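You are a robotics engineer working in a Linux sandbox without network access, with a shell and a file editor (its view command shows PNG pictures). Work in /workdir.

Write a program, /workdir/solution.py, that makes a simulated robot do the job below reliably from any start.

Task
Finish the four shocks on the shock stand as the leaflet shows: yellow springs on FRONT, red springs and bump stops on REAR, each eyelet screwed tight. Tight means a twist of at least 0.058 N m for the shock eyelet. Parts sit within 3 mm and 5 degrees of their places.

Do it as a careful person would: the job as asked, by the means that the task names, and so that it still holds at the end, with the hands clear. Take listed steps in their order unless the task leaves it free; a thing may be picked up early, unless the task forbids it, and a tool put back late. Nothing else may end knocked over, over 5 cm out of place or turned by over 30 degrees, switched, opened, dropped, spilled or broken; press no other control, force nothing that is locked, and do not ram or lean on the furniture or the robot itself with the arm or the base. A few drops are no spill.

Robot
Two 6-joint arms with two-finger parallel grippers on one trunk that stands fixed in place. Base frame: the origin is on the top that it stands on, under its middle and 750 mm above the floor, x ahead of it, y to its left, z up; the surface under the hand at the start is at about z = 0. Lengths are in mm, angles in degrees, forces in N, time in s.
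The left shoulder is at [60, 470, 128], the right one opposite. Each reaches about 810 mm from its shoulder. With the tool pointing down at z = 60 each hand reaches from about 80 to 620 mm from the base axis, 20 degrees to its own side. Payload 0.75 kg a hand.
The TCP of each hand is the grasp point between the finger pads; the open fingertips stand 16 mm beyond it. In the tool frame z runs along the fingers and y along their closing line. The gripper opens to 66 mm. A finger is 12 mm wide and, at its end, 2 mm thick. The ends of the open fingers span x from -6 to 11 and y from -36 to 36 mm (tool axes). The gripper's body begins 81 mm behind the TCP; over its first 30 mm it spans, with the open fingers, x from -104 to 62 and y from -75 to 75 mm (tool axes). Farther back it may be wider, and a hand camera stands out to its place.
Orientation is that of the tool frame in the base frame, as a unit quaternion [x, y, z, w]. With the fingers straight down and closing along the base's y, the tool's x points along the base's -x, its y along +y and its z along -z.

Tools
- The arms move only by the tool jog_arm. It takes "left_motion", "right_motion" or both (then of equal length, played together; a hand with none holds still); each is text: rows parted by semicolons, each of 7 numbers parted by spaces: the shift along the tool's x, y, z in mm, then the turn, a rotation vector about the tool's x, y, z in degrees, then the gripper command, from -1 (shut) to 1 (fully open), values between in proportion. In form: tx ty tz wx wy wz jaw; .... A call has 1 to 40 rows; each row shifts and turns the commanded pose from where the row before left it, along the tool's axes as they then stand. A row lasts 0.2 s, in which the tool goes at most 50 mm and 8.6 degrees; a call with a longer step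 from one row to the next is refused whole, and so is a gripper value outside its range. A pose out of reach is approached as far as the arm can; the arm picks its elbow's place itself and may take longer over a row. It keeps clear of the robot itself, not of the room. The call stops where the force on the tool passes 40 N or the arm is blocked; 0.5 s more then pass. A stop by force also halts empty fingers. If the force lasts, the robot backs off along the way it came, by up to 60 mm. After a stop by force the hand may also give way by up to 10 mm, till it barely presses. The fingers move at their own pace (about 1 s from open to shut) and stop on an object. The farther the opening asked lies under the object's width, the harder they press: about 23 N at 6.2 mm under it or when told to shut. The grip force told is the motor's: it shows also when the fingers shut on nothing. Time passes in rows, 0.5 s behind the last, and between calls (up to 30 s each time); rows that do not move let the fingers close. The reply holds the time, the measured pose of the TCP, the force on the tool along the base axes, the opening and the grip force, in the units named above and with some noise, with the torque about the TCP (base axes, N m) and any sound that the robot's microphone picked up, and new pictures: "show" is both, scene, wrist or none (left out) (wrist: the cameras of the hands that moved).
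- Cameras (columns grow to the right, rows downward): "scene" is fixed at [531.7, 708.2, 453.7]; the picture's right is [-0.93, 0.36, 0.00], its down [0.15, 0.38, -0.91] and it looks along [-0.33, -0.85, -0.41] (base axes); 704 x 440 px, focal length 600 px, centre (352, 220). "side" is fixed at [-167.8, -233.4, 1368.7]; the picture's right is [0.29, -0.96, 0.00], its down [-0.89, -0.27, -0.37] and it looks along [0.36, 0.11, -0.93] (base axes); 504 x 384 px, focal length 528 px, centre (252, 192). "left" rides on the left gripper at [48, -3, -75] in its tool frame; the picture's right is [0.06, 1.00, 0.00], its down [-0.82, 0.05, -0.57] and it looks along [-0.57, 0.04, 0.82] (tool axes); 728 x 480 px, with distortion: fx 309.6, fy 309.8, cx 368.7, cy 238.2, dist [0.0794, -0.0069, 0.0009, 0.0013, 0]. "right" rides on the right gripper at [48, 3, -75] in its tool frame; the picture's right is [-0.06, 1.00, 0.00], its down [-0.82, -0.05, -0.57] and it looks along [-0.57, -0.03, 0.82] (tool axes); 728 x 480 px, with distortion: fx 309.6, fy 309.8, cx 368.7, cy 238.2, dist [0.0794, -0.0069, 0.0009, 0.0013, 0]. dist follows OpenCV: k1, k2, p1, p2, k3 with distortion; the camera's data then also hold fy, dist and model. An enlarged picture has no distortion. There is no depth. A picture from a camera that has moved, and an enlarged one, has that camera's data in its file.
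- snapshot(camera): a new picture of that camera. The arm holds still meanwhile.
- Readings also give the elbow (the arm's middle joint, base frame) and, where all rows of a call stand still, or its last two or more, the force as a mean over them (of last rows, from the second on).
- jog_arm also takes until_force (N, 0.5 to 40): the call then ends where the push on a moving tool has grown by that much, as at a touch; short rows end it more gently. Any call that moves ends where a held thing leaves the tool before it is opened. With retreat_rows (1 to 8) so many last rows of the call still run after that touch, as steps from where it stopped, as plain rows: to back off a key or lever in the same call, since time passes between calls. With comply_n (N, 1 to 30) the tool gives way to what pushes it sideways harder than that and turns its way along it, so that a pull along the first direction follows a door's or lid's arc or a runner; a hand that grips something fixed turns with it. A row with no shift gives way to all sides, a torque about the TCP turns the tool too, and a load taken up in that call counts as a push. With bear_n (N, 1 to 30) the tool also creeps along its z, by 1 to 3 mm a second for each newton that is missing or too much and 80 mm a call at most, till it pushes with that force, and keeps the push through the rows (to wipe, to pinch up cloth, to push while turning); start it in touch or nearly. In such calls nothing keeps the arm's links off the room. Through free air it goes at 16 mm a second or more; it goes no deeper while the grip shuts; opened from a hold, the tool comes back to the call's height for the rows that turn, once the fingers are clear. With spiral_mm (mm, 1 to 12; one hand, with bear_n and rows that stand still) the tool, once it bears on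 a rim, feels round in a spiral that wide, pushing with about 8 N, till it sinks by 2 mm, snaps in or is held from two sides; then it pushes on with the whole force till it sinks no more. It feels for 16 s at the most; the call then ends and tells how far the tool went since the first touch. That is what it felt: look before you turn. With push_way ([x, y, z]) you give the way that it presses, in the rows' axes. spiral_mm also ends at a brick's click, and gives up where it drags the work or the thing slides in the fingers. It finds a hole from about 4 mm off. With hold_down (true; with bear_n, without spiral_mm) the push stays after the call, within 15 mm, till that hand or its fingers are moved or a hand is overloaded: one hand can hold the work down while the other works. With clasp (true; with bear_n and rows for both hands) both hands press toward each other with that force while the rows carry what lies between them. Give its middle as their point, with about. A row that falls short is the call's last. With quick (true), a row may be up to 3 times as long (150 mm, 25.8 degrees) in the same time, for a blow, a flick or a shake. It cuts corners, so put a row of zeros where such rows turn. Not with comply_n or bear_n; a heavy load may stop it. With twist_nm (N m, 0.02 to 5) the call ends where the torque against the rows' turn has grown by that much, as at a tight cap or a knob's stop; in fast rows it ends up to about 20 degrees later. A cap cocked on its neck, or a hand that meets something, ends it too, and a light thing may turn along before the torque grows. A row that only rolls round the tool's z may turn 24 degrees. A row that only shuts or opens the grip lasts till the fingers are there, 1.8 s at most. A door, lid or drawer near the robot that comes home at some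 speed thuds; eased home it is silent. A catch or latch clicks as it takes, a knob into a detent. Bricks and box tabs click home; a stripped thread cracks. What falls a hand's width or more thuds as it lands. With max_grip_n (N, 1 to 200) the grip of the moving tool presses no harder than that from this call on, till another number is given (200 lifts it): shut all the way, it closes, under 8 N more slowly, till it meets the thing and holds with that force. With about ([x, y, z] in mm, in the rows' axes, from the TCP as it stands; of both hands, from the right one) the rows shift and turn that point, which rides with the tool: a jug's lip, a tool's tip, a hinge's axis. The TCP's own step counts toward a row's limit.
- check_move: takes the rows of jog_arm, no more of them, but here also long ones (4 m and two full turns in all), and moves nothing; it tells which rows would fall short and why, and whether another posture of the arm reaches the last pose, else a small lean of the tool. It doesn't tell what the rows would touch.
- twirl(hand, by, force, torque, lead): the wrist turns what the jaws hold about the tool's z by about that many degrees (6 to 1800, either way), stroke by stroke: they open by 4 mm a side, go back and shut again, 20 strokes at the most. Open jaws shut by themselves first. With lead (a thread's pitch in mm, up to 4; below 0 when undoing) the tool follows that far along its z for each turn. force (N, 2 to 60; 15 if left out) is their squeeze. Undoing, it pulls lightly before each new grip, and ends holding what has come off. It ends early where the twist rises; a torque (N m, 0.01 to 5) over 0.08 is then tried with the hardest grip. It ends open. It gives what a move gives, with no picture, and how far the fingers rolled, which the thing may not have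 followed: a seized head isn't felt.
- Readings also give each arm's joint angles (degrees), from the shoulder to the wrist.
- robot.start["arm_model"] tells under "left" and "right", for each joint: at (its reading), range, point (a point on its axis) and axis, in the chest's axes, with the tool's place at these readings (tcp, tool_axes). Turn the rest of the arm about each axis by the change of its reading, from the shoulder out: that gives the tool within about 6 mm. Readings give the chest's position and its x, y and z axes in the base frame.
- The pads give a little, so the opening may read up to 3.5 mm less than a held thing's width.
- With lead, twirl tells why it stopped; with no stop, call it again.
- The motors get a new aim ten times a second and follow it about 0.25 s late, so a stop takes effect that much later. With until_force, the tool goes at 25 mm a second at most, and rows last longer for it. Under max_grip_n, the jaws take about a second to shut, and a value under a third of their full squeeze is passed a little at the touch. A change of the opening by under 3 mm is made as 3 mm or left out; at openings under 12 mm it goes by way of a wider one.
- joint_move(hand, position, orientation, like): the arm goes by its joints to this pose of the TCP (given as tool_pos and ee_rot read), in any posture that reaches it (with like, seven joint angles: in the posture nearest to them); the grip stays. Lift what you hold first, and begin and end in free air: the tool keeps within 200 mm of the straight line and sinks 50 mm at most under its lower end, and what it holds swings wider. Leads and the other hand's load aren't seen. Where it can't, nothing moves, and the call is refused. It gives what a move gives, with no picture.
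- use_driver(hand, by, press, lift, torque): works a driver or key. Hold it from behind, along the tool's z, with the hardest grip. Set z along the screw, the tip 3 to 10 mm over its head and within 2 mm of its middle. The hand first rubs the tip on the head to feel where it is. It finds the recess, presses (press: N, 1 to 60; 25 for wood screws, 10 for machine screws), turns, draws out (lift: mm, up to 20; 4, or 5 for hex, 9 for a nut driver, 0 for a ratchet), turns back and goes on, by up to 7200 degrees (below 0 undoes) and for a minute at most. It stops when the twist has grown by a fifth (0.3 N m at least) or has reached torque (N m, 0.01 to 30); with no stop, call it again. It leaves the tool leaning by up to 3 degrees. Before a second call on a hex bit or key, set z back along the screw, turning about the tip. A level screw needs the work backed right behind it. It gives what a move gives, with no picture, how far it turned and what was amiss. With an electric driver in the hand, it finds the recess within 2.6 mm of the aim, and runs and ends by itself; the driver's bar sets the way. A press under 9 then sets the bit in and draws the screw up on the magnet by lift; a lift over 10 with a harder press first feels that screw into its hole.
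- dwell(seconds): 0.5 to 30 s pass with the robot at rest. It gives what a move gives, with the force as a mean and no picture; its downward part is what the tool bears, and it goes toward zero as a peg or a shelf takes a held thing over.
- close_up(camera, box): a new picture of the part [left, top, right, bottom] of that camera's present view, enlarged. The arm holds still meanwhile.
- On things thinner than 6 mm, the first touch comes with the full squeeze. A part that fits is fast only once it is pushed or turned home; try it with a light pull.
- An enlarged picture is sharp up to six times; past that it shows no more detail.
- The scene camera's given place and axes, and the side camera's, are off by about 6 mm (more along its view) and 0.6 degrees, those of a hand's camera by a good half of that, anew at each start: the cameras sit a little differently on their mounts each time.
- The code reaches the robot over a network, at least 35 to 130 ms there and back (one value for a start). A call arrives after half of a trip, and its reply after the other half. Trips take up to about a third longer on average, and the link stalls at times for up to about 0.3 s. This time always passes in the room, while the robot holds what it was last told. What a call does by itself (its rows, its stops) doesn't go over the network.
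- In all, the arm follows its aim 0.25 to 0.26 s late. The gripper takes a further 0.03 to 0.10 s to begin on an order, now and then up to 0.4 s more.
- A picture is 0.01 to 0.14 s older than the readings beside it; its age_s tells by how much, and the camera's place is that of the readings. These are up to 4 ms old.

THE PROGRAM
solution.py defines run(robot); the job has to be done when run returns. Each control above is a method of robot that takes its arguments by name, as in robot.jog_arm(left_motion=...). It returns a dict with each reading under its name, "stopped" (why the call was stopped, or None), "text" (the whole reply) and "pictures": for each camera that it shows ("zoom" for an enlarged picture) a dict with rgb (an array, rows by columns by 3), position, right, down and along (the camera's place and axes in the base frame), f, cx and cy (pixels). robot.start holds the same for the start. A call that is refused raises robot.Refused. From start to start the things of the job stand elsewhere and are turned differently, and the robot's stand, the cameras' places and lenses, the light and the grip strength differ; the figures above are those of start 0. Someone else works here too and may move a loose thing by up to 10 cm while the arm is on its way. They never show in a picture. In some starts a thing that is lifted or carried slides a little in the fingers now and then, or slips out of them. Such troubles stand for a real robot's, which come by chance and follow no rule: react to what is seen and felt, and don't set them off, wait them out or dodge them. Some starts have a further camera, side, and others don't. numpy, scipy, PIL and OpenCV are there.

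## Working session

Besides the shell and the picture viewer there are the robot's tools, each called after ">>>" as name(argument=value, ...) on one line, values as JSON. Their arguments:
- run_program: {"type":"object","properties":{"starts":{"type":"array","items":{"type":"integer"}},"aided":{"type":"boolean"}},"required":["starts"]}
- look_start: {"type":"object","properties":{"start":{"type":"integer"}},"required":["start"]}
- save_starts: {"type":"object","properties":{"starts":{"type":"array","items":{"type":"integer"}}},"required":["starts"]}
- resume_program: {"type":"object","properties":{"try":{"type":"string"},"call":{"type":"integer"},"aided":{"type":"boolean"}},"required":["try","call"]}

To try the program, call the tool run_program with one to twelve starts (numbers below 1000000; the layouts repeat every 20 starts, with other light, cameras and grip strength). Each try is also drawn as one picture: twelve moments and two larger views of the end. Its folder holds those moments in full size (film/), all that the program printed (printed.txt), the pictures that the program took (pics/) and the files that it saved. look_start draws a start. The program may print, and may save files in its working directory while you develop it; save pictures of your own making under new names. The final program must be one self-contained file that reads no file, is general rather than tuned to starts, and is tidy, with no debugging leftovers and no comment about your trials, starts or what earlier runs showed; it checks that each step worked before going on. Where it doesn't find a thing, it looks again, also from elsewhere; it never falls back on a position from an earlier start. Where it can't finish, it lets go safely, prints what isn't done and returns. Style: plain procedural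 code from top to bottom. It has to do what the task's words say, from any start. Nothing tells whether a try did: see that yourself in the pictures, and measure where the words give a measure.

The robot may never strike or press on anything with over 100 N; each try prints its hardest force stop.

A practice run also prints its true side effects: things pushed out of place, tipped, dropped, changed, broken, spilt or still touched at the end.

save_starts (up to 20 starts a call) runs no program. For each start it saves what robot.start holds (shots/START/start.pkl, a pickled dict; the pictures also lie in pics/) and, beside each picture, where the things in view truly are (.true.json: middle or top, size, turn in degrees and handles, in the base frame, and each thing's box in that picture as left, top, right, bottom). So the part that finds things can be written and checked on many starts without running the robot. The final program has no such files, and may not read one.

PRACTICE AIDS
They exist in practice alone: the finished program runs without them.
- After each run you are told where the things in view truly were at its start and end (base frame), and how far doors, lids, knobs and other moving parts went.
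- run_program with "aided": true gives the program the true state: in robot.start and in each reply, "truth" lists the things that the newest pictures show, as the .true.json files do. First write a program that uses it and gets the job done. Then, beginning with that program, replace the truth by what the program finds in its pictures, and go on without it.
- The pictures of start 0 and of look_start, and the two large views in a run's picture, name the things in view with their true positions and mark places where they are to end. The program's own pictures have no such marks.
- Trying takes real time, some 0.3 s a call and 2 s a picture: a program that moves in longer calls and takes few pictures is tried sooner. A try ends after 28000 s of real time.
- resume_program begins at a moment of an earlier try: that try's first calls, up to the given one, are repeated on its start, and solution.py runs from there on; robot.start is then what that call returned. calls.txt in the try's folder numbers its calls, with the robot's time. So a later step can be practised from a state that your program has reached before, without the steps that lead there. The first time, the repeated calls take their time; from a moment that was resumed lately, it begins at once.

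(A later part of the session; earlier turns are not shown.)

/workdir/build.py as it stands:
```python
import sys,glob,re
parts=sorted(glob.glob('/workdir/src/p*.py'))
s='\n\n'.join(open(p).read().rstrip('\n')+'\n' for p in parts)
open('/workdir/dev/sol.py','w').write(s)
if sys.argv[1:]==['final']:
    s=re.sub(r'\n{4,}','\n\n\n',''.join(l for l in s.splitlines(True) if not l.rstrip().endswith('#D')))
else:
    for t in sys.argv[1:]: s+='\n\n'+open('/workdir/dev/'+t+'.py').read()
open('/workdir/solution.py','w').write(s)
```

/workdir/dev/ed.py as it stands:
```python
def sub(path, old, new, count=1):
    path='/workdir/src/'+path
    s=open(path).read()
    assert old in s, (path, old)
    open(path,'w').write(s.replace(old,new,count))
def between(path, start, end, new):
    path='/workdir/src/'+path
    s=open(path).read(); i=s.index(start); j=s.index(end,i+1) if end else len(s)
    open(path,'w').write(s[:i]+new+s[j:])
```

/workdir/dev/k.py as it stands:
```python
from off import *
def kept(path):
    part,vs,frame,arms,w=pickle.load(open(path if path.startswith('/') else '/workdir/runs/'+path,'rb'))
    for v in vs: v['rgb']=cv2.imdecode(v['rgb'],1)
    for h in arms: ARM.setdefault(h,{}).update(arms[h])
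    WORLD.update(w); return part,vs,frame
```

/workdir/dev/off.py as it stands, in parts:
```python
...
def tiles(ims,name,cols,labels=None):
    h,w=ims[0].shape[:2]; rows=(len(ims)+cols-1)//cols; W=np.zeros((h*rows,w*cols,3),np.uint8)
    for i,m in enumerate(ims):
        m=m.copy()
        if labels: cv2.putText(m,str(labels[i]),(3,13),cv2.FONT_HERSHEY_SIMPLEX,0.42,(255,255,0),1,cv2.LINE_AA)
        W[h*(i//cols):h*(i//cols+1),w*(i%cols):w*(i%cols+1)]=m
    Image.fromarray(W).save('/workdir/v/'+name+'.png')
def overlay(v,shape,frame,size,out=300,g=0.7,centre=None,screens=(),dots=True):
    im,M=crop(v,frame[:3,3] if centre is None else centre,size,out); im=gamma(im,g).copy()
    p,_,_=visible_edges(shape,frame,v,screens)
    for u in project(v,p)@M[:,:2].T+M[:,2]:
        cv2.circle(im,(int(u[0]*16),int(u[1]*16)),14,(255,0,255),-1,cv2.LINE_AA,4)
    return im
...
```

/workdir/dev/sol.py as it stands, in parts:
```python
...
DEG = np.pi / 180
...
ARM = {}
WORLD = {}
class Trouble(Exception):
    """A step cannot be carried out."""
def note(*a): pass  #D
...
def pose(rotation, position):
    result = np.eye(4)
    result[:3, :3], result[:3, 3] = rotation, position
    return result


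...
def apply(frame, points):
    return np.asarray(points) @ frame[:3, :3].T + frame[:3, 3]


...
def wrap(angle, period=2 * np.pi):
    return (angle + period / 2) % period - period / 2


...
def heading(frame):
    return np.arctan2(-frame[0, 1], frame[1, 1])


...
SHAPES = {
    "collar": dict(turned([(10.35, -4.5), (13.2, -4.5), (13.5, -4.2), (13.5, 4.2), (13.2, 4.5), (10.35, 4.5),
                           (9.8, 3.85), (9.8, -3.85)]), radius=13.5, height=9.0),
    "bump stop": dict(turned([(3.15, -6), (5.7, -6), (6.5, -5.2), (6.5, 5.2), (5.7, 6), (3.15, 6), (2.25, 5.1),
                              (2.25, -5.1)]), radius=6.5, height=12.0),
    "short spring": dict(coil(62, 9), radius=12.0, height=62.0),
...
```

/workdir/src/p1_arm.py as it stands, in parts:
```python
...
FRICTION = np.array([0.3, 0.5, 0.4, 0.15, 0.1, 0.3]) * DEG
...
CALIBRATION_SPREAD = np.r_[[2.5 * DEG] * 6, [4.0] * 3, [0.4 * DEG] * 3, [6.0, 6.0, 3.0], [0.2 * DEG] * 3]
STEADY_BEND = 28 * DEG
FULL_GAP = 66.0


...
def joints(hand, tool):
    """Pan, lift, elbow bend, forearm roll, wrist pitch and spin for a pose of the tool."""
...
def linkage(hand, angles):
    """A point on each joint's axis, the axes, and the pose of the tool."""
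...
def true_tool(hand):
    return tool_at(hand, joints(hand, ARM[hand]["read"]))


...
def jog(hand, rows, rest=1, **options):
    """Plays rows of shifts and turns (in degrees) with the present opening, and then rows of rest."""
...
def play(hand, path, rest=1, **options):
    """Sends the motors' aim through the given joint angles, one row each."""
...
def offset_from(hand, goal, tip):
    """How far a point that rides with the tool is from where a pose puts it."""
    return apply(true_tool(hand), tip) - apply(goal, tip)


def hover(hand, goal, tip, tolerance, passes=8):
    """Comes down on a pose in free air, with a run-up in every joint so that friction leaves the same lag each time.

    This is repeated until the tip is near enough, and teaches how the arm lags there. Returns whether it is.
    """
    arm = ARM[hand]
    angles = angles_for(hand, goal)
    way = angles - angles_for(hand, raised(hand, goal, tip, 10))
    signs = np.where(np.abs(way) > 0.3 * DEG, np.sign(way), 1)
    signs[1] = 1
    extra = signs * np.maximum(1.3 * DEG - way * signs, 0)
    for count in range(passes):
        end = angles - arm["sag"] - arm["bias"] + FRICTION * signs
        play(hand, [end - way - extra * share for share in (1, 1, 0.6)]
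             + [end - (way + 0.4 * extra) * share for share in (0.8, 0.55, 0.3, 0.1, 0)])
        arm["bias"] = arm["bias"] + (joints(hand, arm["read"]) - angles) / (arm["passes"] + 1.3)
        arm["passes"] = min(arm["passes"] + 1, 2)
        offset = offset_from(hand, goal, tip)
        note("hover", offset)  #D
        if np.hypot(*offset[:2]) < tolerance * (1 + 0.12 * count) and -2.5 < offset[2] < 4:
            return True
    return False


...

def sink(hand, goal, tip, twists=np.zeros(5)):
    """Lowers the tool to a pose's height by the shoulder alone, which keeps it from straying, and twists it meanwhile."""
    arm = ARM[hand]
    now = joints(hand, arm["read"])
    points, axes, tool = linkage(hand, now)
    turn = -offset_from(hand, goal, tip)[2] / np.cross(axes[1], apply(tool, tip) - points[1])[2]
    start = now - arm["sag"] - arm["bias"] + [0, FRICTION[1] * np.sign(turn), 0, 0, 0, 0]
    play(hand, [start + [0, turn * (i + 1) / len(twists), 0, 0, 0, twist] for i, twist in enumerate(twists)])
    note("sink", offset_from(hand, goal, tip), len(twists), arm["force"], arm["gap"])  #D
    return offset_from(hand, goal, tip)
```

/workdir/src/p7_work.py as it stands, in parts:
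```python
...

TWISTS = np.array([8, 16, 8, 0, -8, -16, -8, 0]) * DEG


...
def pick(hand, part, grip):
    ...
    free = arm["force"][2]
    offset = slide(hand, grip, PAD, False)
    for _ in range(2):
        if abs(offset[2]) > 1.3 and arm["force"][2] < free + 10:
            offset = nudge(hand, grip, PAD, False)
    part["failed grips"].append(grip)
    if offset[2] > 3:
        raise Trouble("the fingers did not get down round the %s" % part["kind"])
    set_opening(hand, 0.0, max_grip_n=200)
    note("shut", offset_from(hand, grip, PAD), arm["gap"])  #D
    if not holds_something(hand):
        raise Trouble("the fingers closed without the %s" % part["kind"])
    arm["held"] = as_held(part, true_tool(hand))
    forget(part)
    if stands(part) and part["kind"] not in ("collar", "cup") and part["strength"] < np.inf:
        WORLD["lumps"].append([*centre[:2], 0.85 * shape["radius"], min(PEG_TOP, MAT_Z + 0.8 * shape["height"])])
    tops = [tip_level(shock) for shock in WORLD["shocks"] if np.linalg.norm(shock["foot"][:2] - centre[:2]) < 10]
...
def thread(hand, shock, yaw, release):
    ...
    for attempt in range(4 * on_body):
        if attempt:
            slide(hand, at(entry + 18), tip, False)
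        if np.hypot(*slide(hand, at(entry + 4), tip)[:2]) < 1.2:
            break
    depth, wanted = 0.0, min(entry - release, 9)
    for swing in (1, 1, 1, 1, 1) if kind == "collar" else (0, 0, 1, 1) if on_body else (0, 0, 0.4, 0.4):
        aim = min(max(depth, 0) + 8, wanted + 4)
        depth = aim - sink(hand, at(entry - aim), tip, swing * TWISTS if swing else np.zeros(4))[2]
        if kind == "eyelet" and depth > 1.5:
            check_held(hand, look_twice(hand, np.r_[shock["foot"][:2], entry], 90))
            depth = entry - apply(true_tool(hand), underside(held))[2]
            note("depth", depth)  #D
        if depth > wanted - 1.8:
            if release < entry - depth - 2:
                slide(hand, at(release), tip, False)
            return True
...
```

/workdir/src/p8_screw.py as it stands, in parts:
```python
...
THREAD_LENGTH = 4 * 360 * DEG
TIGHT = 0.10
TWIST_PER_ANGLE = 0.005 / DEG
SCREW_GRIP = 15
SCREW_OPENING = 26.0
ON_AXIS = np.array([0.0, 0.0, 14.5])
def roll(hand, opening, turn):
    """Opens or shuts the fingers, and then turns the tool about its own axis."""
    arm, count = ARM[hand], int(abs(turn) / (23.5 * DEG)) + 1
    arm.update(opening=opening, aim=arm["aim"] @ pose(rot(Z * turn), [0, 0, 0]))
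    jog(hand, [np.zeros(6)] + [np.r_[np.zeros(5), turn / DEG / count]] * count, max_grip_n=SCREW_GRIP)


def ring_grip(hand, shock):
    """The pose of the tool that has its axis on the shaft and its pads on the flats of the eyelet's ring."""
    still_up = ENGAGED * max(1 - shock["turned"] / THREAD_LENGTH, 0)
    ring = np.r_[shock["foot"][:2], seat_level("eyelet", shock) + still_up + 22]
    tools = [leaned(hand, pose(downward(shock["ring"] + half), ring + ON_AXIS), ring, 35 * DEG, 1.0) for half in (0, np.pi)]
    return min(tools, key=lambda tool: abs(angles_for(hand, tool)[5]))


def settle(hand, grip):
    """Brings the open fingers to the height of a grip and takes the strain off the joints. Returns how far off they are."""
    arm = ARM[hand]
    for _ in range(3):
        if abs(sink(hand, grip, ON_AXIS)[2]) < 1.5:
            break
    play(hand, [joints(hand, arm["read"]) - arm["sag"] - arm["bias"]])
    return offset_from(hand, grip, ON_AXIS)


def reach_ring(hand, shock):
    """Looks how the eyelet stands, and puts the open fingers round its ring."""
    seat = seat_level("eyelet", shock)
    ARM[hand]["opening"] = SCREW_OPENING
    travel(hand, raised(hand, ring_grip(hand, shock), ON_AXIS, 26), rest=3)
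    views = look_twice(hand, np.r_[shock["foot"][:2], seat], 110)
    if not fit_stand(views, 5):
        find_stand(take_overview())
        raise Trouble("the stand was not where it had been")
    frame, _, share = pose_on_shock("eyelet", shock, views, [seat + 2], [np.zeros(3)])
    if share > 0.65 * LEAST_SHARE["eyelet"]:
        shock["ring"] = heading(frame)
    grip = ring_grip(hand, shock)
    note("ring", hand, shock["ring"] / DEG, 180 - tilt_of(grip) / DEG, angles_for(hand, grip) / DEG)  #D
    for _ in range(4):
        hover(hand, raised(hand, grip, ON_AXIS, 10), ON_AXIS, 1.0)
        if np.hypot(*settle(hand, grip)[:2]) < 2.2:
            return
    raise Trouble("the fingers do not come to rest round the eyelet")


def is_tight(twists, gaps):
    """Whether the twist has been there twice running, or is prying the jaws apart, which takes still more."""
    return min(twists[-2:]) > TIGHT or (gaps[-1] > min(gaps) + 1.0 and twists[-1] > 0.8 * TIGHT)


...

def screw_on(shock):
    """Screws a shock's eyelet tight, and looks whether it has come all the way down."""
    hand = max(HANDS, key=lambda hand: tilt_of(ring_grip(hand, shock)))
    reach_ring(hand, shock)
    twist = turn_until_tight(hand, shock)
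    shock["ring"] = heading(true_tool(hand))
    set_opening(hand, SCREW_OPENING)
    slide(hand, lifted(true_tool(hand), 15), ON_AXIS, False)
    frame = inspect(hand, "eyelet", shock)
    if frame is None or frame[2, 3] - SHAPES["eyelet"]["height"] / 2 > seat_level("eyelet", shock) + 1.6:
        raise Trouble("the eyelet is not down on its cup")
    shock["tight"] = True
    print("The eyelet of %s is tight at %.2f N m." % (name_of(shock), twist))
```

```bash
cd /workdir && cat > dev/t36.py <<'EOF'
from k import *
ims=[]
for f in sys.argv[1:]:
    part,vs,frame=kept(glob.glob('/workdir/runs/'+f+'*')[0]); sh=SHAPES[part['kind']]
    for v in vs: ims.append(overlay(v,sh,frame,20+sh['height']*1.2,300))
tiles(ims,'a',4)
EOF
python3 dev/t36.py 031_start45/kept/0240 031_start45/kept/0250; for r in 031_start45 031_start55 029_start0 029_start1; do grep -A22 "mount bump" runs/$r/log.txt | grep -E " (sink|on shock|blocked)" | sed -E 's/ +/ /g; s/\[ /[/g' | cut -c1-80 | awk '{ $2=""; printf "%s |", $0 }'; echo; done
```

```text
211  sink [0.65 -0.14 7.09] 4 [-3.70 -4.60 6.90] 9.70 |212  sink [0.63 -0.96 -0.43] 4 [-3.30 -2.70 -0.90] 11.20 |220  on shock bump stop [0.12 -0.13 0.20] [0.18 0.01 0.00] 23.30 0.40 |242  sink [0.58 -0.42 6.61] 4 [-1.10 3.40 7.30] 9.40 |243  sink [0.77 -0.47 8.00] 4 [-1.40 5.40 7.20] 9.40 |244  sink [0.89 -0.47 7.98] 8 [-5.80 11.20 3.90] 9.40 |245  sink [0.89 -0.48 7.79] 8 [-4.30 9.30 6.00] 9.40 |245  blocked |257  sink [0.15 -0.01 6.57] 4 [-4.90 9.90 0.70] 9.40 |258  sink [0.67 -0.23 8.01] 4 [0.40 0.50 5.10] 9.40 |259  sink [0.34 0.80 1.46] 8 [-2.40 3.70 0.90] 10.40 |265  on shock bump stop [0.00 -0.00 -0.27] [-0.18 -0.05 -0.00] 26.37 0.42 |
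216  sink [-0.43 0.37 5.94] 4 [-2.20 -2.60 4.30] 9.00 |217  sink [0.11 0.89 2.36] 4 [-1.60 -2.10 1.60] 9.80 |225  on shock bump stop [0.05 -0.05 -0.46] [-0.05 0.01 -0.00] 20.36 0.38 |251  sink [-0.14 -0.05 4.51] 4 [-4.10 7.40 0.70] 8.60 |252  sink [-0.23 -0.59 3.68] 4 [-0.80 1.00 1.50] 10.50 |260  on shock bump stop [0.08 0.05 -0.33] [-0.15 0.05 -0.00] 20.99 0.38 |
256  sink [-0.23 0.34 4.86] 4 [-4.00 -5.40 5.80] 11.30 |257  sink [0.01 0.37 1.39] 4 [-1.40 -2.50 1.80] 11.30 |265  on shock bump stop [0.05 -0.04 0.11] [0.02 -0.08 0.00] 17.87 0.36 |290  sink [-1.76 -0.40 6.42] 4 [-4.40 9.30 -0.50] 9.50 |291  sink [-1.46 -0.99 6.90] 4 [2.60 -5.30 8.40] 9.50 |292  sink [-1.86 -1.79 7.20] 8 [0.90 -4.80 6.80] 9.50 |292  blocked |302  sink [2.13 0.41 6.41] 4 [-2.20 3.30 0.30] 11.30 |303  sink [2.15 -0.02 6.99] 4 [0.10 2.50 3.10] 11.30 |304  sink [1.15 -0.19 6.00] 8 [-2.40 3.80 1.20] 11.30 |304  blocked |314  sink [0.86 0.23 1.01] 4 [-4.60 10.30 -2.90] 11.30 |315  sink [0.69 0.13 2.00] 4 [-2.80 4.40 -0.90] 11.30 |323  on shock bump stop [0.15 0.08 0.17] [-0.16 0.09 -0.00] 25.67 0.42 |
194  sink [0.99 1.55 1.03] 4 [-1.40 -2.10 0.20] 8.80 |195  sink [1.53 1.56 4.09] 4 [-3.80 -3.70 2.70] 8.70 |202  on shock bump stop [-0.04 0.03 -0.19] [-0.03 -0.17 -0.00] 14.50 0.33 |226  sink [0.49 0.38 1.07] 4 [-3.00 4.50 -0.20] 11.20 |227  sink [0.68 0.61 1.26] 4 [-3.40 4.80 -1.80] 11.20 |234  on shock bump stop [-0.00 -0.01 -0.16] [-0.15 -0.07 0.00] 17.85 0.36 |
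```

View /workdir/v/a.png

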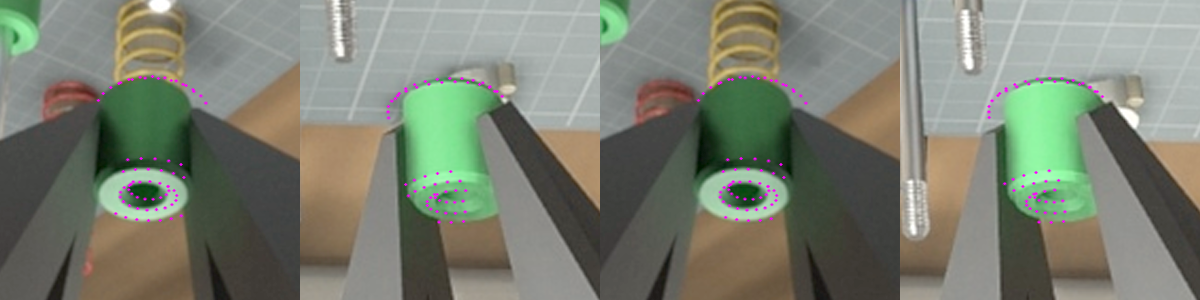

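```bash
cd /workdir && python3 - <<'EOF'
import sys; sys.path.insert(0,'dev')
from ed import *
p='p1_arm.py'
sub(p,'''    signs = np.where(np.abs(way) > 0.3 * DEG, np.sign(way), 1)
    signs[1] = 1
''','''    way[1] = max(way[1], 0.5 * DEG)
    signs = np.where(np.abs(way) > 0.3 * DEG, np.sign(way), 1)
''')
between(p,'def sink(',None,'''def shoulder_turn(hand, goal, tip):
    """The turn of the shoulder's lift alone that brings the tip to its height in a pose."""
    points, axes, tool = linkage(hand, joints(hand, ARM[hand]["read"]))
    return -offset_from(hand, goal, tip)[2] / np.cross(axes[1], apply(tool, tip) - points[1])[2]


def sink(hand, goal, tip, swings=np.zeros(5)):
    """Lowers the tool to a pose's height by the shoulder alone, which keeps it from straying, and swings it meanwhile."""
    arm, turn = ARM[hand], shoulder_turn(hand, goal, tip)
    start = joints(hand, arm["read"]) - arm["sag"] - arm["bias"] + LIFT * FRICTION * np.sign(turn)
    play(hand, [start + LIFT * turn * (i + 1) / len(swings) + SPIN * swing for i, swing in enumerate(swings)])
    note("sink", offset_from(hand, goal, tip), len(swings), arm["force"], arm["gap"])  #D
    return offset_from(hand, goal, tip)
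''')
sub(p,'STEADY_BEND = 28 * DEG\n','STEADY_BEND = 28 * DEG\nLIFT, SPIN = np.eye(6)[[1, 5]]\n')
p='p7_work.py'
sub(p,'max_grip_n=200)','max_grip_n=RUBBER_GRIP if part["kind"] == "bump stop" else 200)')
sub(p,'TWISTS = np.array([8, 16, 8, 0, -8, -16, -8, 0]) * DEG\n','SWINGS = np.array([8, 16, 8, 0, -8, -16, -8, 0]) * DEG\nRUBBER_GRIP = 8\n')
sub(p,'swing * TWISTS','swing * SWINGS')
p='p8_screw.py'
sub(p,'TWIST_PER_ANGLE = 0.005 / DEG\nSCREW_GRIP = 15','TWIST_PER_ANGLE = 0.0035 / DEG\nPAD_WINDUP = 3.5 * DEG\nSCREW_GRIP = 18')
between(p,'def settle','def reach_ring','''def settle(hand, grip, way):
    """Lowers (way 1) or lifts (way -1) the open fingers to the height of a grip, and leaves the shoulder unstrained."""
    arm = ARM[hand]
    for _ in range(5):
        if way * offset_from(hand, grip, ON_AXIS)[2] > 1.2:
            turn = way * max(abs(shoulder_turn(hand, grip, ON_AXIS)), 0.2 * DEG)
            play(hand, [joints(hand, arm["aim"]) + LIFT * turn * share for share in (0.5, 1)])
    play(hand, [joints(hand, arm["aim"]) - LIFT * FRICTION * way])
    note("settle", way, offset_from(hand, grip, ON_AXIS))  #D
    return offset_from(hand, grip, ON_AXIS)


''')
sub(p,'''        if np.hypot(*settle(hand, grip)[:2]) < 2.2:
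''','''        sink(hand, grip, ON_AXIS)
        if np.abs(settle(hand, grip, 1) * [1, 1, 0.7]).max() < 2:
''')
between(p,'def is_tight','def screw_on','''def mean_twist(hand):
    """The wrist's twist against a forward turn, friction included, as the mean of several readings."""
    readings = [ARM[hand]["twist"]]
    for _ in range(3):
        jog(hand, [])
        readings.append(ARM[hand]["twist"])
    note("twists", np.array(readings))  #D
    return np.mean(readings)


def turn_until_tight(hand, shock):
    """Turns the ring by half turns, and from the thread's end on by small steps, until it is tight.

    It goes on until the ring is in line with the stand, if that takes little more. Returns the twist reached.
    """
    arm = ARM[hand]
    roll(hand, SCREW_OPENING, -15 * DEG)
    roll(hand, SCREW_OPENING, 15 * DEG)
    frictions, twist = [mean_twist(hand)] * 2, 0.0
    roll(hand, 0.0, 0.0)
    flats = arm["gap"]
    while shock["turned"] < 2.5 * THREAD_LENGTH:
        grip = ring_grip(hand, shock)
        offset = offset_from(hand, grip, ON_AXIS)
        askew = wrap(heading(true_tool(hand)) + PAD_WINDUP - heading(WORLD["stand frame"]) - np.pi / 2, np.pi)
        nearly_in_line, pried = 2 * DEG < askew < 30 * DEG, arm["gap"] > flats + 1.0
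        note("screw", shock["turned"] / DEG, joints(hand, arm["read"])[5] / DEG, arm["gap"], arm["twist"], twist, offset, askew / DEG)  #D
        if twist > (0.8 if pried else 2 if nearly_in_line else 1) * TIGHT:
            note("tight", shock["turned"] / DEG, arm["gap"], np.array(frictions), twist, askew / DEG)  #D
            return twist
        if not 4.5 < arm["gap"] < 8.5 or np.hypot(*offset[:2]) > 4.5:
            raise Trouble("the fingers are not on the flats of the eyelet")
        back = np.pi * (joints(hand, arm["aim"])[5] > (60 if twist < 0.04 else 135) * DEG)
        if back or abs(offset[2]) > 3.5:
            roll(hand, SCREW_OPENING, -back)
            height = offset_from(hand, grip, ON_AXIS)[2]
            if abs(height) > 2.5:
                settle(hand, grip, np.sign(height))
        step = min(askew if nearly_in_line else max((1.3 * TIGHT - twist) / TWIST_PER_ANGLE, 4 * DEG), 18 * DEG)
        if twist < 0.7 * TIGHT:
            step = max(step, min(THREAD_LENGTH - shock["turned"], 95 * DEG - joints(hand, arm["aim"])[5]))
        shock["turned"] += step
        roll(hand, 0.0, step)
        if shock["turned"] < THREAD_LENGTH + DEG and arm["twist"] < np.median(frictions) + 0.06:
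            frictions.append(arm["twist"])
            twist = 0.0
        else:
            twist = mean_twist(hand) - np.median(frictions)
    raise Trouble("the eyelet turns without getting tight")


''')
EOF
python3 build.py hooks r3 && python3 -c "import solution"
```

```text
(no output)
```

>>> run_program(starts=[44,53,46,58])

```text
start 44: the program ran to its end; ended at 2329 s after 1213 calls; force stops 0; side effects: none; picture: runs/032_start44/film.png
truly, at the start (base frame, mm): preload collar middle [193.0, 261.0, 5.0], turned -114.0 degrees; short spring middle [439.0, 263.0, 47.0], turned 60.0 degrees; spring cup middle [419.0, 366.0, 6.0], turned 81.0 degrees; preload collar middle [530.0, -239.0, 5.0], turned -170.0 degrees; short spring middle [430.0, -135.0, 47.0], turned -90.0 degrees; spring cup middle [381.0, -337.0, 6.0], turned -8.0 degrees; preload collar middle [198.0, 334.0, 12.0], turned -98.0 degrees; long spring middle [430.0, 185.0, 54.0], turned -90.0 degrees; spring cup middle [237.0, 129.0, 22.0], turned -113.0 degrees; bump stop middle [430.0, 301.0, 22.0], turned -90.0 degrees; preload collar middle [507.0, -289.0, 5.0], turned -24.0 degrees; long spring middle [430.0, -193.0, 54.0], turned -90.0 degrees; spring cup middle [305.0, -223.0, 22.0], turned -155.0 degrees; shock eyelet middle [270.0, 301.0, 30.0], turned -90.0 degrees; shock eyelet middle [266.0, -264.0, 21.0], turned 31.0 degrees; shock eyelet middle [350.0, 301.0, 30.0], turned -90.0 degrees
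truly, at the end (base frame, mm): preload collar middle [350.0, 53.0, 50.0], turned 171.0 degrees; short spring middle [350.0, 109.0, 86.0], turned 44.0 degrees; spring cup middle [350.0, 53.0, 120.0], turned -58.0 degrees; preload collar middle [350.0, -3.0, 50.0], turned -107.0 degrees; short spring middle [351.0, 53.0, 86.0], turned -91.0 degrees; spring cup middle [350.0, -59.0, 134.0], turned 139.0 degrees; preload collar middle [350.0, 109.0, 50.0], turned -106.0 degrees; long spring middle [350.0, -4.0, 93.0], turned -121.0 degrees; spring cup middle [350.0, 109.0, 120.0], turned -81.0 degrees; bump stop middle [350.0, -3.0, 108.0], turned -86.0 degrees; preload collar middle [350.0, -59.0, 50.0], turned -98.0 degrees; long spring middle [350.0, -60.0, 93.0], turned -61.0 degrees; spring cup middle [350.0, -4.0, 134.0], turned -142.0 degrees; bump stop middle [350.0, -59.0, 108.0], turned -61.0 degrees; shock eyelet middle [350.0, 53.0, 140.0], turned -90.0 degrees; shock eyelet middle [350.0, -59.0, 154.0], turned -89.0 degrees
Mishap: the left arm was stopped: stopped in row 6 (left hand): the held thing left the tool; the commanded pose is now the measured one.
The eyelet of the outer REAR shock is tight at 0.14 N m.
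The eyelet of the inner REAR shock is tight at 0.10 N m.
The eyelet of the inner FRONT shock is tight at 0.12 N m.
The eyelet of the outer FRONT shock is tight at 0.11 N m.
All four shocks are finished.

start 53: the program ran to its end; ended at 1683 s after 934 calls; force stops 0; side effects: none; picture: runs/032_start53/film.png
truly, at the start (base frame, mm): preload collar middle [442.0, 113.0, 21.0], turned 71.0 degrees; short spring middle [430.0, 243.0, 47.0], turned -90.0 degrees; spring cup middle [201.0, 150.0, 13.0], turned 96.0 degrees; preload collar middle [201.0, -185.0, 13.0], turned 25.0 degrees; short spring middle [430.0, -135.0, 47.0], turned -90.0 degrees; spring cup middle [477.0, -237.0, 22.0], turned 64.0 degrees; preload collar middle [195.0, 40.0, 5.0], turned -107.0 degrees; long spring middle [430.0, 185.0, 54.0], turned -90.0 degrees; spring cup middle [419.0, -65.0, 22.0], turned -15.0 degrees; bump stop middle [430.0, 301.0, 22.0], turned -90.0 degrees; preload collar middle [323.0, -349.0, 5.0], turned -159.0 degrees; long spring middle [430.0, -193.0, 54.0], turned -90.0 degrees; spring cup middle [256.0, -322.0, 6.0], turned 90.0 degrees; bump stop middle [430.0, -251.0, 22.0], turned -90.0 degrees; shock eyelet middle [270.0, 301.0, 30.0], turned -90.0 degrees; shock eyelet middle [277.0, -270.0, 21.0], turned 54.0 degrees
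truly, at the end (base frame, mm): preload collar middle [350.0, 108.0, 50.0], turned 56.0 degrees; short spring middle [350.0, 108.0, 86.0], turned -76.0 degrees; spring cup middle [350.0, 108.0, 120.0], turned -166.0 degrees; preload collar middle [350.0, -3.0, 50.0], turned -149.0 degrees; short spring middle [351.0, 52.0, 86.0], turned -91.0 degrees; spring cup middle [351.0, -4.0, 134.0], turned 94.0 degrees; preload collar middle [351.0, 53.0, 50.0], turned 13.0 degrees; long spring middle [351.0, -4.0, 93.0], turned -120.0 degrees; spring cup middle [350.0, 52.0, 120.0], turned -62.0 degrees; bump stop middle [350.0, -4.0, 108.0], turned -82.0 degrees; preload collar middle [351.0, -60.0, 50.0], turned -12.0 degrees; long spring middle [351.0, -60.0, 93.0], turned -61.0 degrees; spring cup middle [351.0, -60.0, 134.0], turned -121.0 degrees; bump stop middle [350.0, -60.0, 108.0], turned -52.0 degrees; shock eyelet middle [351.0, 52.0, 140.0], turned -90.0 degrees; shock eyelet middle [351.0, -60.0, 154.0], turned -89.0 degrees
The eyelet of the outer REAR shock is tight at 0.15 N m.
The eyelet of the inner REAR shock is tight at 0.13 N m.
The eyelet of the inner FRONT shock is tight at 0.11 N m.
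The eyelet of the outer FRONT shock is tight at 0.13 N m.
All four shocks are finished.

start 46: the program ran to its end; ended at 1832 s after 985 calls; force stops 0; side effects: none; picture: runs/032_start46/film.png
truly, at the start (base frame, mm): preload collar middle [189.0, 288.0, 5.0], turned 58.0 degrees; short spring middle [430.0, 193.0, 47.0], turned -90.0 degrees; spring cup middle [264.0, 62.0, 22.0], turned -107.0 degrees; preload collar middle [336.0, -179.0, 21.0], turned -21.0 degrees; short spring middle [413.0, -199.0, 47.0], turned 57.0 degrees; spring cup middle [288.0, -377.0, 6.0], turned 11.0 degrees; preload collar middle [266.0, -80.0, 21.0], turned 56.0 degrees; long spring middle [430.0, 135.0, 54.0], turned -90.0 degrees; spring cup middle [285.0, -32.0, 22.0], turned 7.0 degrees; bump stop middle [430.0, 251.0, 22.0], turned -90.0 degrees; preload collar middle [201.0, -295.0, 13.0], turned 171.0 degrees; long spring middle [430.0, -243.0, 54.0], turned -90.0 degrees; spring cup middle [465.0, -371.0, 6.0], turned -124.0 degrees; bump stop middle [430.0, -301.0, 22.0], turned -90.0 degrees; shock eyelet middle [270.0, 251.0, 30.0], turned -90.0 degrees; shock eyelet middle [254.0, -318.0, 21.0], turned 179.0 degrees
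truly, at the end (base frame, mm): preload collar middle [351.0, 59.0, 50.0], turned -146.0 degrees; short spring middle [350.0, 59.0, 86.0], turned -71.0 degrees; spring cup middle [351.0, 59.0, 120.0], turned 45.0 degrees; preload collar middle [351.0, -53.0, 50.0], turned 113.0 degrees; short spring middle [351.0, 3.0, 86.0], turned -115.0 degrees; spring cup middle [351.0, -109.0, 134.0], turned 161.0 degrees; preload collar middle [351.0, 3.0, 50.0], turned 42.0 degrees; long spring middle [351.0, -53.0, 93.0], turned -61.0 degrees; spring cup middle [350.0, 3.0, 120.0], turned 28.0 degrees; bump stop middle [351.0, -53.0, 108.0], turned -66.0 degrees; preload collar middle [351.0, -109.0, 50.0], turned 84.0 degrees; long spring middle [351.0, -109.0, 93.0], turned -76.0 degrees; spring cup middle [351.0, -53.0, 134.0], turned 24.0 degrees; bump stop middle [351.0, -109.0, 108.0], turned -133.0 degrees; shock eyelet middle [351.0, 3.0, 140.0], turned -108.0 degrees; shock eyelet middle [351.0, -109.0, 154.0], turned -89.0 degrees
Mishap: the collar is no longer where it was.
The eyelet of the outer REAR shock is tight at 0.14 N m.
The eyelet of the inner REAR shock is tight at 0.14 N m.
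The eyelet of the inner FRONT shock is tight at 0.12 N m.
The eyelet of the outer FRONT shock is tight at 0.11 N m.
All four shocks are finished.

start 58: the program ran to its end; ended at 1857 s after 1001 calls; force stops 0; side effects: none; picture: runs/032_start58/film.png
truly, at the start (base frame, mm): preload collar middle [259.0, -66.0, 21.0], turned 51.0 degrees; short spring middle [443.0, 262.0, 47.0], turned 103.0 degrees; spring cup middle [189.0, 17.0, 6.0], turned 106.0 degrees; preload collar middle [203.0, -233.0, 14.0], turned 163.0 degrees; short spring middle [430.0, -135.0, 47.0], turned -90.0 degrees; spring cup middle [178.0, -124.0, 6.0], turned 12.0 degrees; preload collar middle [396.0, 268.0, 21.0], turned -5.0 degrees; long spring middle [430.0, 185.0, 54.0], turned -90.0 degrees; spring cup middle [466.0, 95.0, 22.0], turned -97.0 degrees; bump stop middle [430.0, 301.0, 22.0], turned -90.0 degrees; preload collar middle [343.0, -325.0, 5.0], turned 143.0 degrees; long spring middle [430.0, -193.0, 54.0], turned -90.0 degrees; spring cup middle [302.0, -184.0, 22.0], turned -79.0 degrees; bump stop middle [446.0, -268.0, 22.0], turned -134.0 degrees; shock eyelet middle [286.0, 315.0, 21.0], turned 32.0 degrees; shock eyelet middle [270.0, -251.0, 30.0], turned -90.0 degrees
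truly, at the end (base frame, mm): preload collar middle [349.0, 53.0, 50.0], turned 126.0 degrees; short spring middle [350.0, 109.0, 86.0], turned 72.0 degrees; spring cup middle [350.0, 54.0, 120.0], turned 16.0 degrees; preload collar middle [350.0, -2.0, 50.0], turned 120.0 degrees; short spring middle [349.0, 54.0, 86.0], turned -121.0 degrees; spring cup middle [349.0, -2.0, 134.0], turned -96.0 degrees; preload collar middle [350.0, 109.0, 50.0], turned -48.0 degrees; long spring middle [349.0, -2.0, 93.0], turned -121.0 degrees; spring cup middle [350.0, 109.0, 120.0], turned -114.0 degrees; bump stop middle [349.0, -2.0, 108.0], turned -80.0 degrees; preload collar middle [350.0, -58.0, 50.0], turned -69.0 degrees; long spring middle [350.0, -59.0, 93.0], turned -77.0 degrees; spring cup middle [350.0, -58.0, 134.0], turned -50.0 degrees; bump stop middle [349.0, -58.0, 108.0], turned -97.0 degrees; shock eyelet middle [350.0, 110.0, 140.0], turned 86.0 degrees; shock eyelet middle [350.0, -2.0, 154.0], turned -102.0 degrees
The eyelet of the outer REAR shock is tight at 0.17 N m.
The eyelet of the inner REAR shock is tight at 0.14 N m.
The eyelet of the inner FRONT shock is tight at 0.13 N m.
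The eyelet of the outer FRONT shock is tight at 0.16 N m.
All four shocks are finished.
```

```bash
cd /workdir; ls runs | tail -12; wc -l src/*.py
```

```text
026_start1
027_start1
028_start1
029_start0
029_start1
030_start1
031_start45
031_start55
032_start44
032_start46
032_start53
032_start58
  104 src/p0_head.py
  292 src/p1_arm.py
  263 src/p2_grid.py
  167 src/p3_room.py
  221 src/p4_shapes.py
  274 src/p5_survey.py
  210 src/p6_plans.py
  219 src/p7_work.py
  124 src/p8_screw.py
   62 src/p9_run.py
 1936 total
```

```bash
cd /workdir; for s in 44 53 46 58; do echo "== $s"; grep -E "TROUBLE|blocked|SURVEY|!!|set down|tight|END" runs/032_start$s/log.txt | cut -c1-220; done
```

```text
== 44
   6    6 SURVEY
 167  288 set down [ 270.00  195.00   16.00] 210.00 8.00 -49.63 2.76
 398  677 SURVEY
 492  866 SURVEY
 648 1088 !! jog_arm stopped in row 6 (left hand): the held thing left the tool; the commanded pose is now the measured one
 648 1088 TROUBLE the left arm was stopped: stopped in row 6 (left hand): the held thing left the tool; the commanded pose is now the measured one
 679 1131 SURVEY
 761 1267 set down [ 330.00 -180.00   16.00] 120.00 -97.00 0.28 5.10
 786 1306 set down [ 240.00 -150.00   16.00] 120.00 4.00 -55.36 2.67
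 791 1317 set down [ 240.00 -150.00   16.00] 150.00 0.00 -54.60 2.69
 795 1323 set down [ 240.00 -150.00   16.00] 120.00 4.00 -55.60 3.12
 829 1381 blocked
 842 1407 blocked
 909 1550 tight 1486.22 6.60 [ 0.06  0.06  0.05  0.06  0.10  0.06  0.05  0.07  0.08  0.08] 0.14 0.27
 930 1587 set down [ 240.00 -150.00   16.00] 150.00 4.00 -55.79 2.77
 934 1596 set down [ 240.00 -150.00   16.00] 330.00 97.00 29.12 5.09
 939 1605 set down [ 240.00 -150.00   16.00] 120.00 8.00 -53.46 3.54
1046 1793 tight 1485.86 6.20 [ 0.04  0.04  0.07  0.05  0.09  0.04  0.06  0.06  0.09  0.08  0.06] 0.10 0.06
1124 1935 tight 1485.75 6.20 [ 0.05  0.05  0.07  0.08  0.09  0.08  0.07  0.03  0.05  0.07  0.11] 0.12 0.10
1206 2075 tight 1487.15 6.20 [ 0.07  0.07  0.10  0.07  0.07  0.09  0.05  0.09  0.06  0.09  0.09] 0.11 0.04
1213 2083 END
== 53
   6    5 SURVEY
 502  856 set down [ 255.00  150.00   16.00] 240.00 4.00 -53.95 2.02
 555  944 set down [ 255.00 -150.00   16.00] 0.00 97.00 -0.70 5.22
 560  952 set down [ 255.00 -150.00   16.00] 0.00 97.00 -4.75 5.30
 564  958 set down [ 255.00 -150.00   16.00] 0.00 97.00 -1.35 5.20
 585  992 set down [ 255.00 -150.00   16.00] 120.00 8.00 -55.98 2.79
 589 1000 set down [ 255.00 -150.00   16.00] 120.00 4.00 -55.54 2.34
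 667 1137 tight 1486.95 6.70 [ 0.07  0.07  0.05  0.07  0.06  0.02  0.08  0.08  0.04  0.08] 0.15 0.21
 747 1290 tight 1485.16 6.10 [ 0.06  0.06  0.04  0.07  0.07  0.08  0.04  0.10  0.09] 0.13 1.28
 832 1446 tight 1486.18 6.10 [ 0.05  0.05  0.06  0.10  0.05  0.04  0.05  0.08  0.06  0.09  0.11] 0.11 0.12
 927 1612 tight 1541.34 6.40 [ 0.05  0.05  0.04  0.07  0.09  0.09  0.03  0.05  0.06  0.07] 0.13 -53.86
 934 1619 END
== 46
   6    6 SURVEY
  66  119 set down [ 240.00 -180.00   16.00] 120.00 4.00 -52.81 2.33
 190  347 TROUBLE the collar is no longer where it was
 196  358 SURVEY
 619 1048 set down [ 240.00 -135.00   16.00] 120.00 4.00 -55.35 2.51
 624 1057 set down [ 240.00 -180.00   16.00] 120.00 0.00 -48.98 1.99
 712 1219 tight 1486.46 6.70 [ 0.05  0.05  0.04  0.06  0.05  0.06  0.03  0.07  0.06  0.09] 0.14 0.11
 742 1267 blocked
 808 1406 tight 1505.73 6.70 [ 0.06  0.06  0.08  0.08  0.04  0.10  0.02  0.02  0.06  0.05] 0.14 -17.97
 901 1569 tight 1504.75 6.40 [ 0.05  0.05  0.06  0.05  0.05  0.08  0.05  0.07  0.07  0.04  0.08] 0.12 -18.08
 978 1709 tight 1486.01 6.40 [ 0.01  0.01  0.06  0.02  0.07  0.04  0.03  0.06  0.09  0.08  0.10] 0.11 0.21
 985 1716 END
== 58
   6    6 SURVEY
  99  169 set down [ 240.00 -150.00   16.00] 150.00 4.00 -52.10 2.39
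 580  973 set down [ 240.00 -105.00   16.00] 120.00 8.00 -52.21 2.70
 683 1147 tight 1494.51 6.60 [ 0.07  0.07  0.09  0.07  0.04  0.08  0.06  0.08  0.10  0.11] 0.17 -8.33
 714 1200 blocked
 728 1235 blocked
 799 1387 tight 1501.64 6.20 [ 0.07  0.07  0.11  0.08  0.09  0.08  0.08  0.08  0.10  0.13] 0.14 -12.91
 881 1540 tight 1486.78 6.20 [ 0.07  0.07  0.11  0.06  0.07  0.06  0.07  0.03  0.09  0.04  0.12] 0.13 -0.01
 901 1568 set down [ 240.00  135.00   16.00] 240.00 4.00 -55.80 2.97
 905 1576 set down [ 240.00  135.00   16.00] 240.00 0.00 -55.50 2.49
 994 1746 tight 1496.65 7.40 [ 0.07  0.07  0.10  0.10  0.06  0.09  0.02  0.07  0.08  0.02  0.12] 0.16 -12.01
1001 1754 END
```

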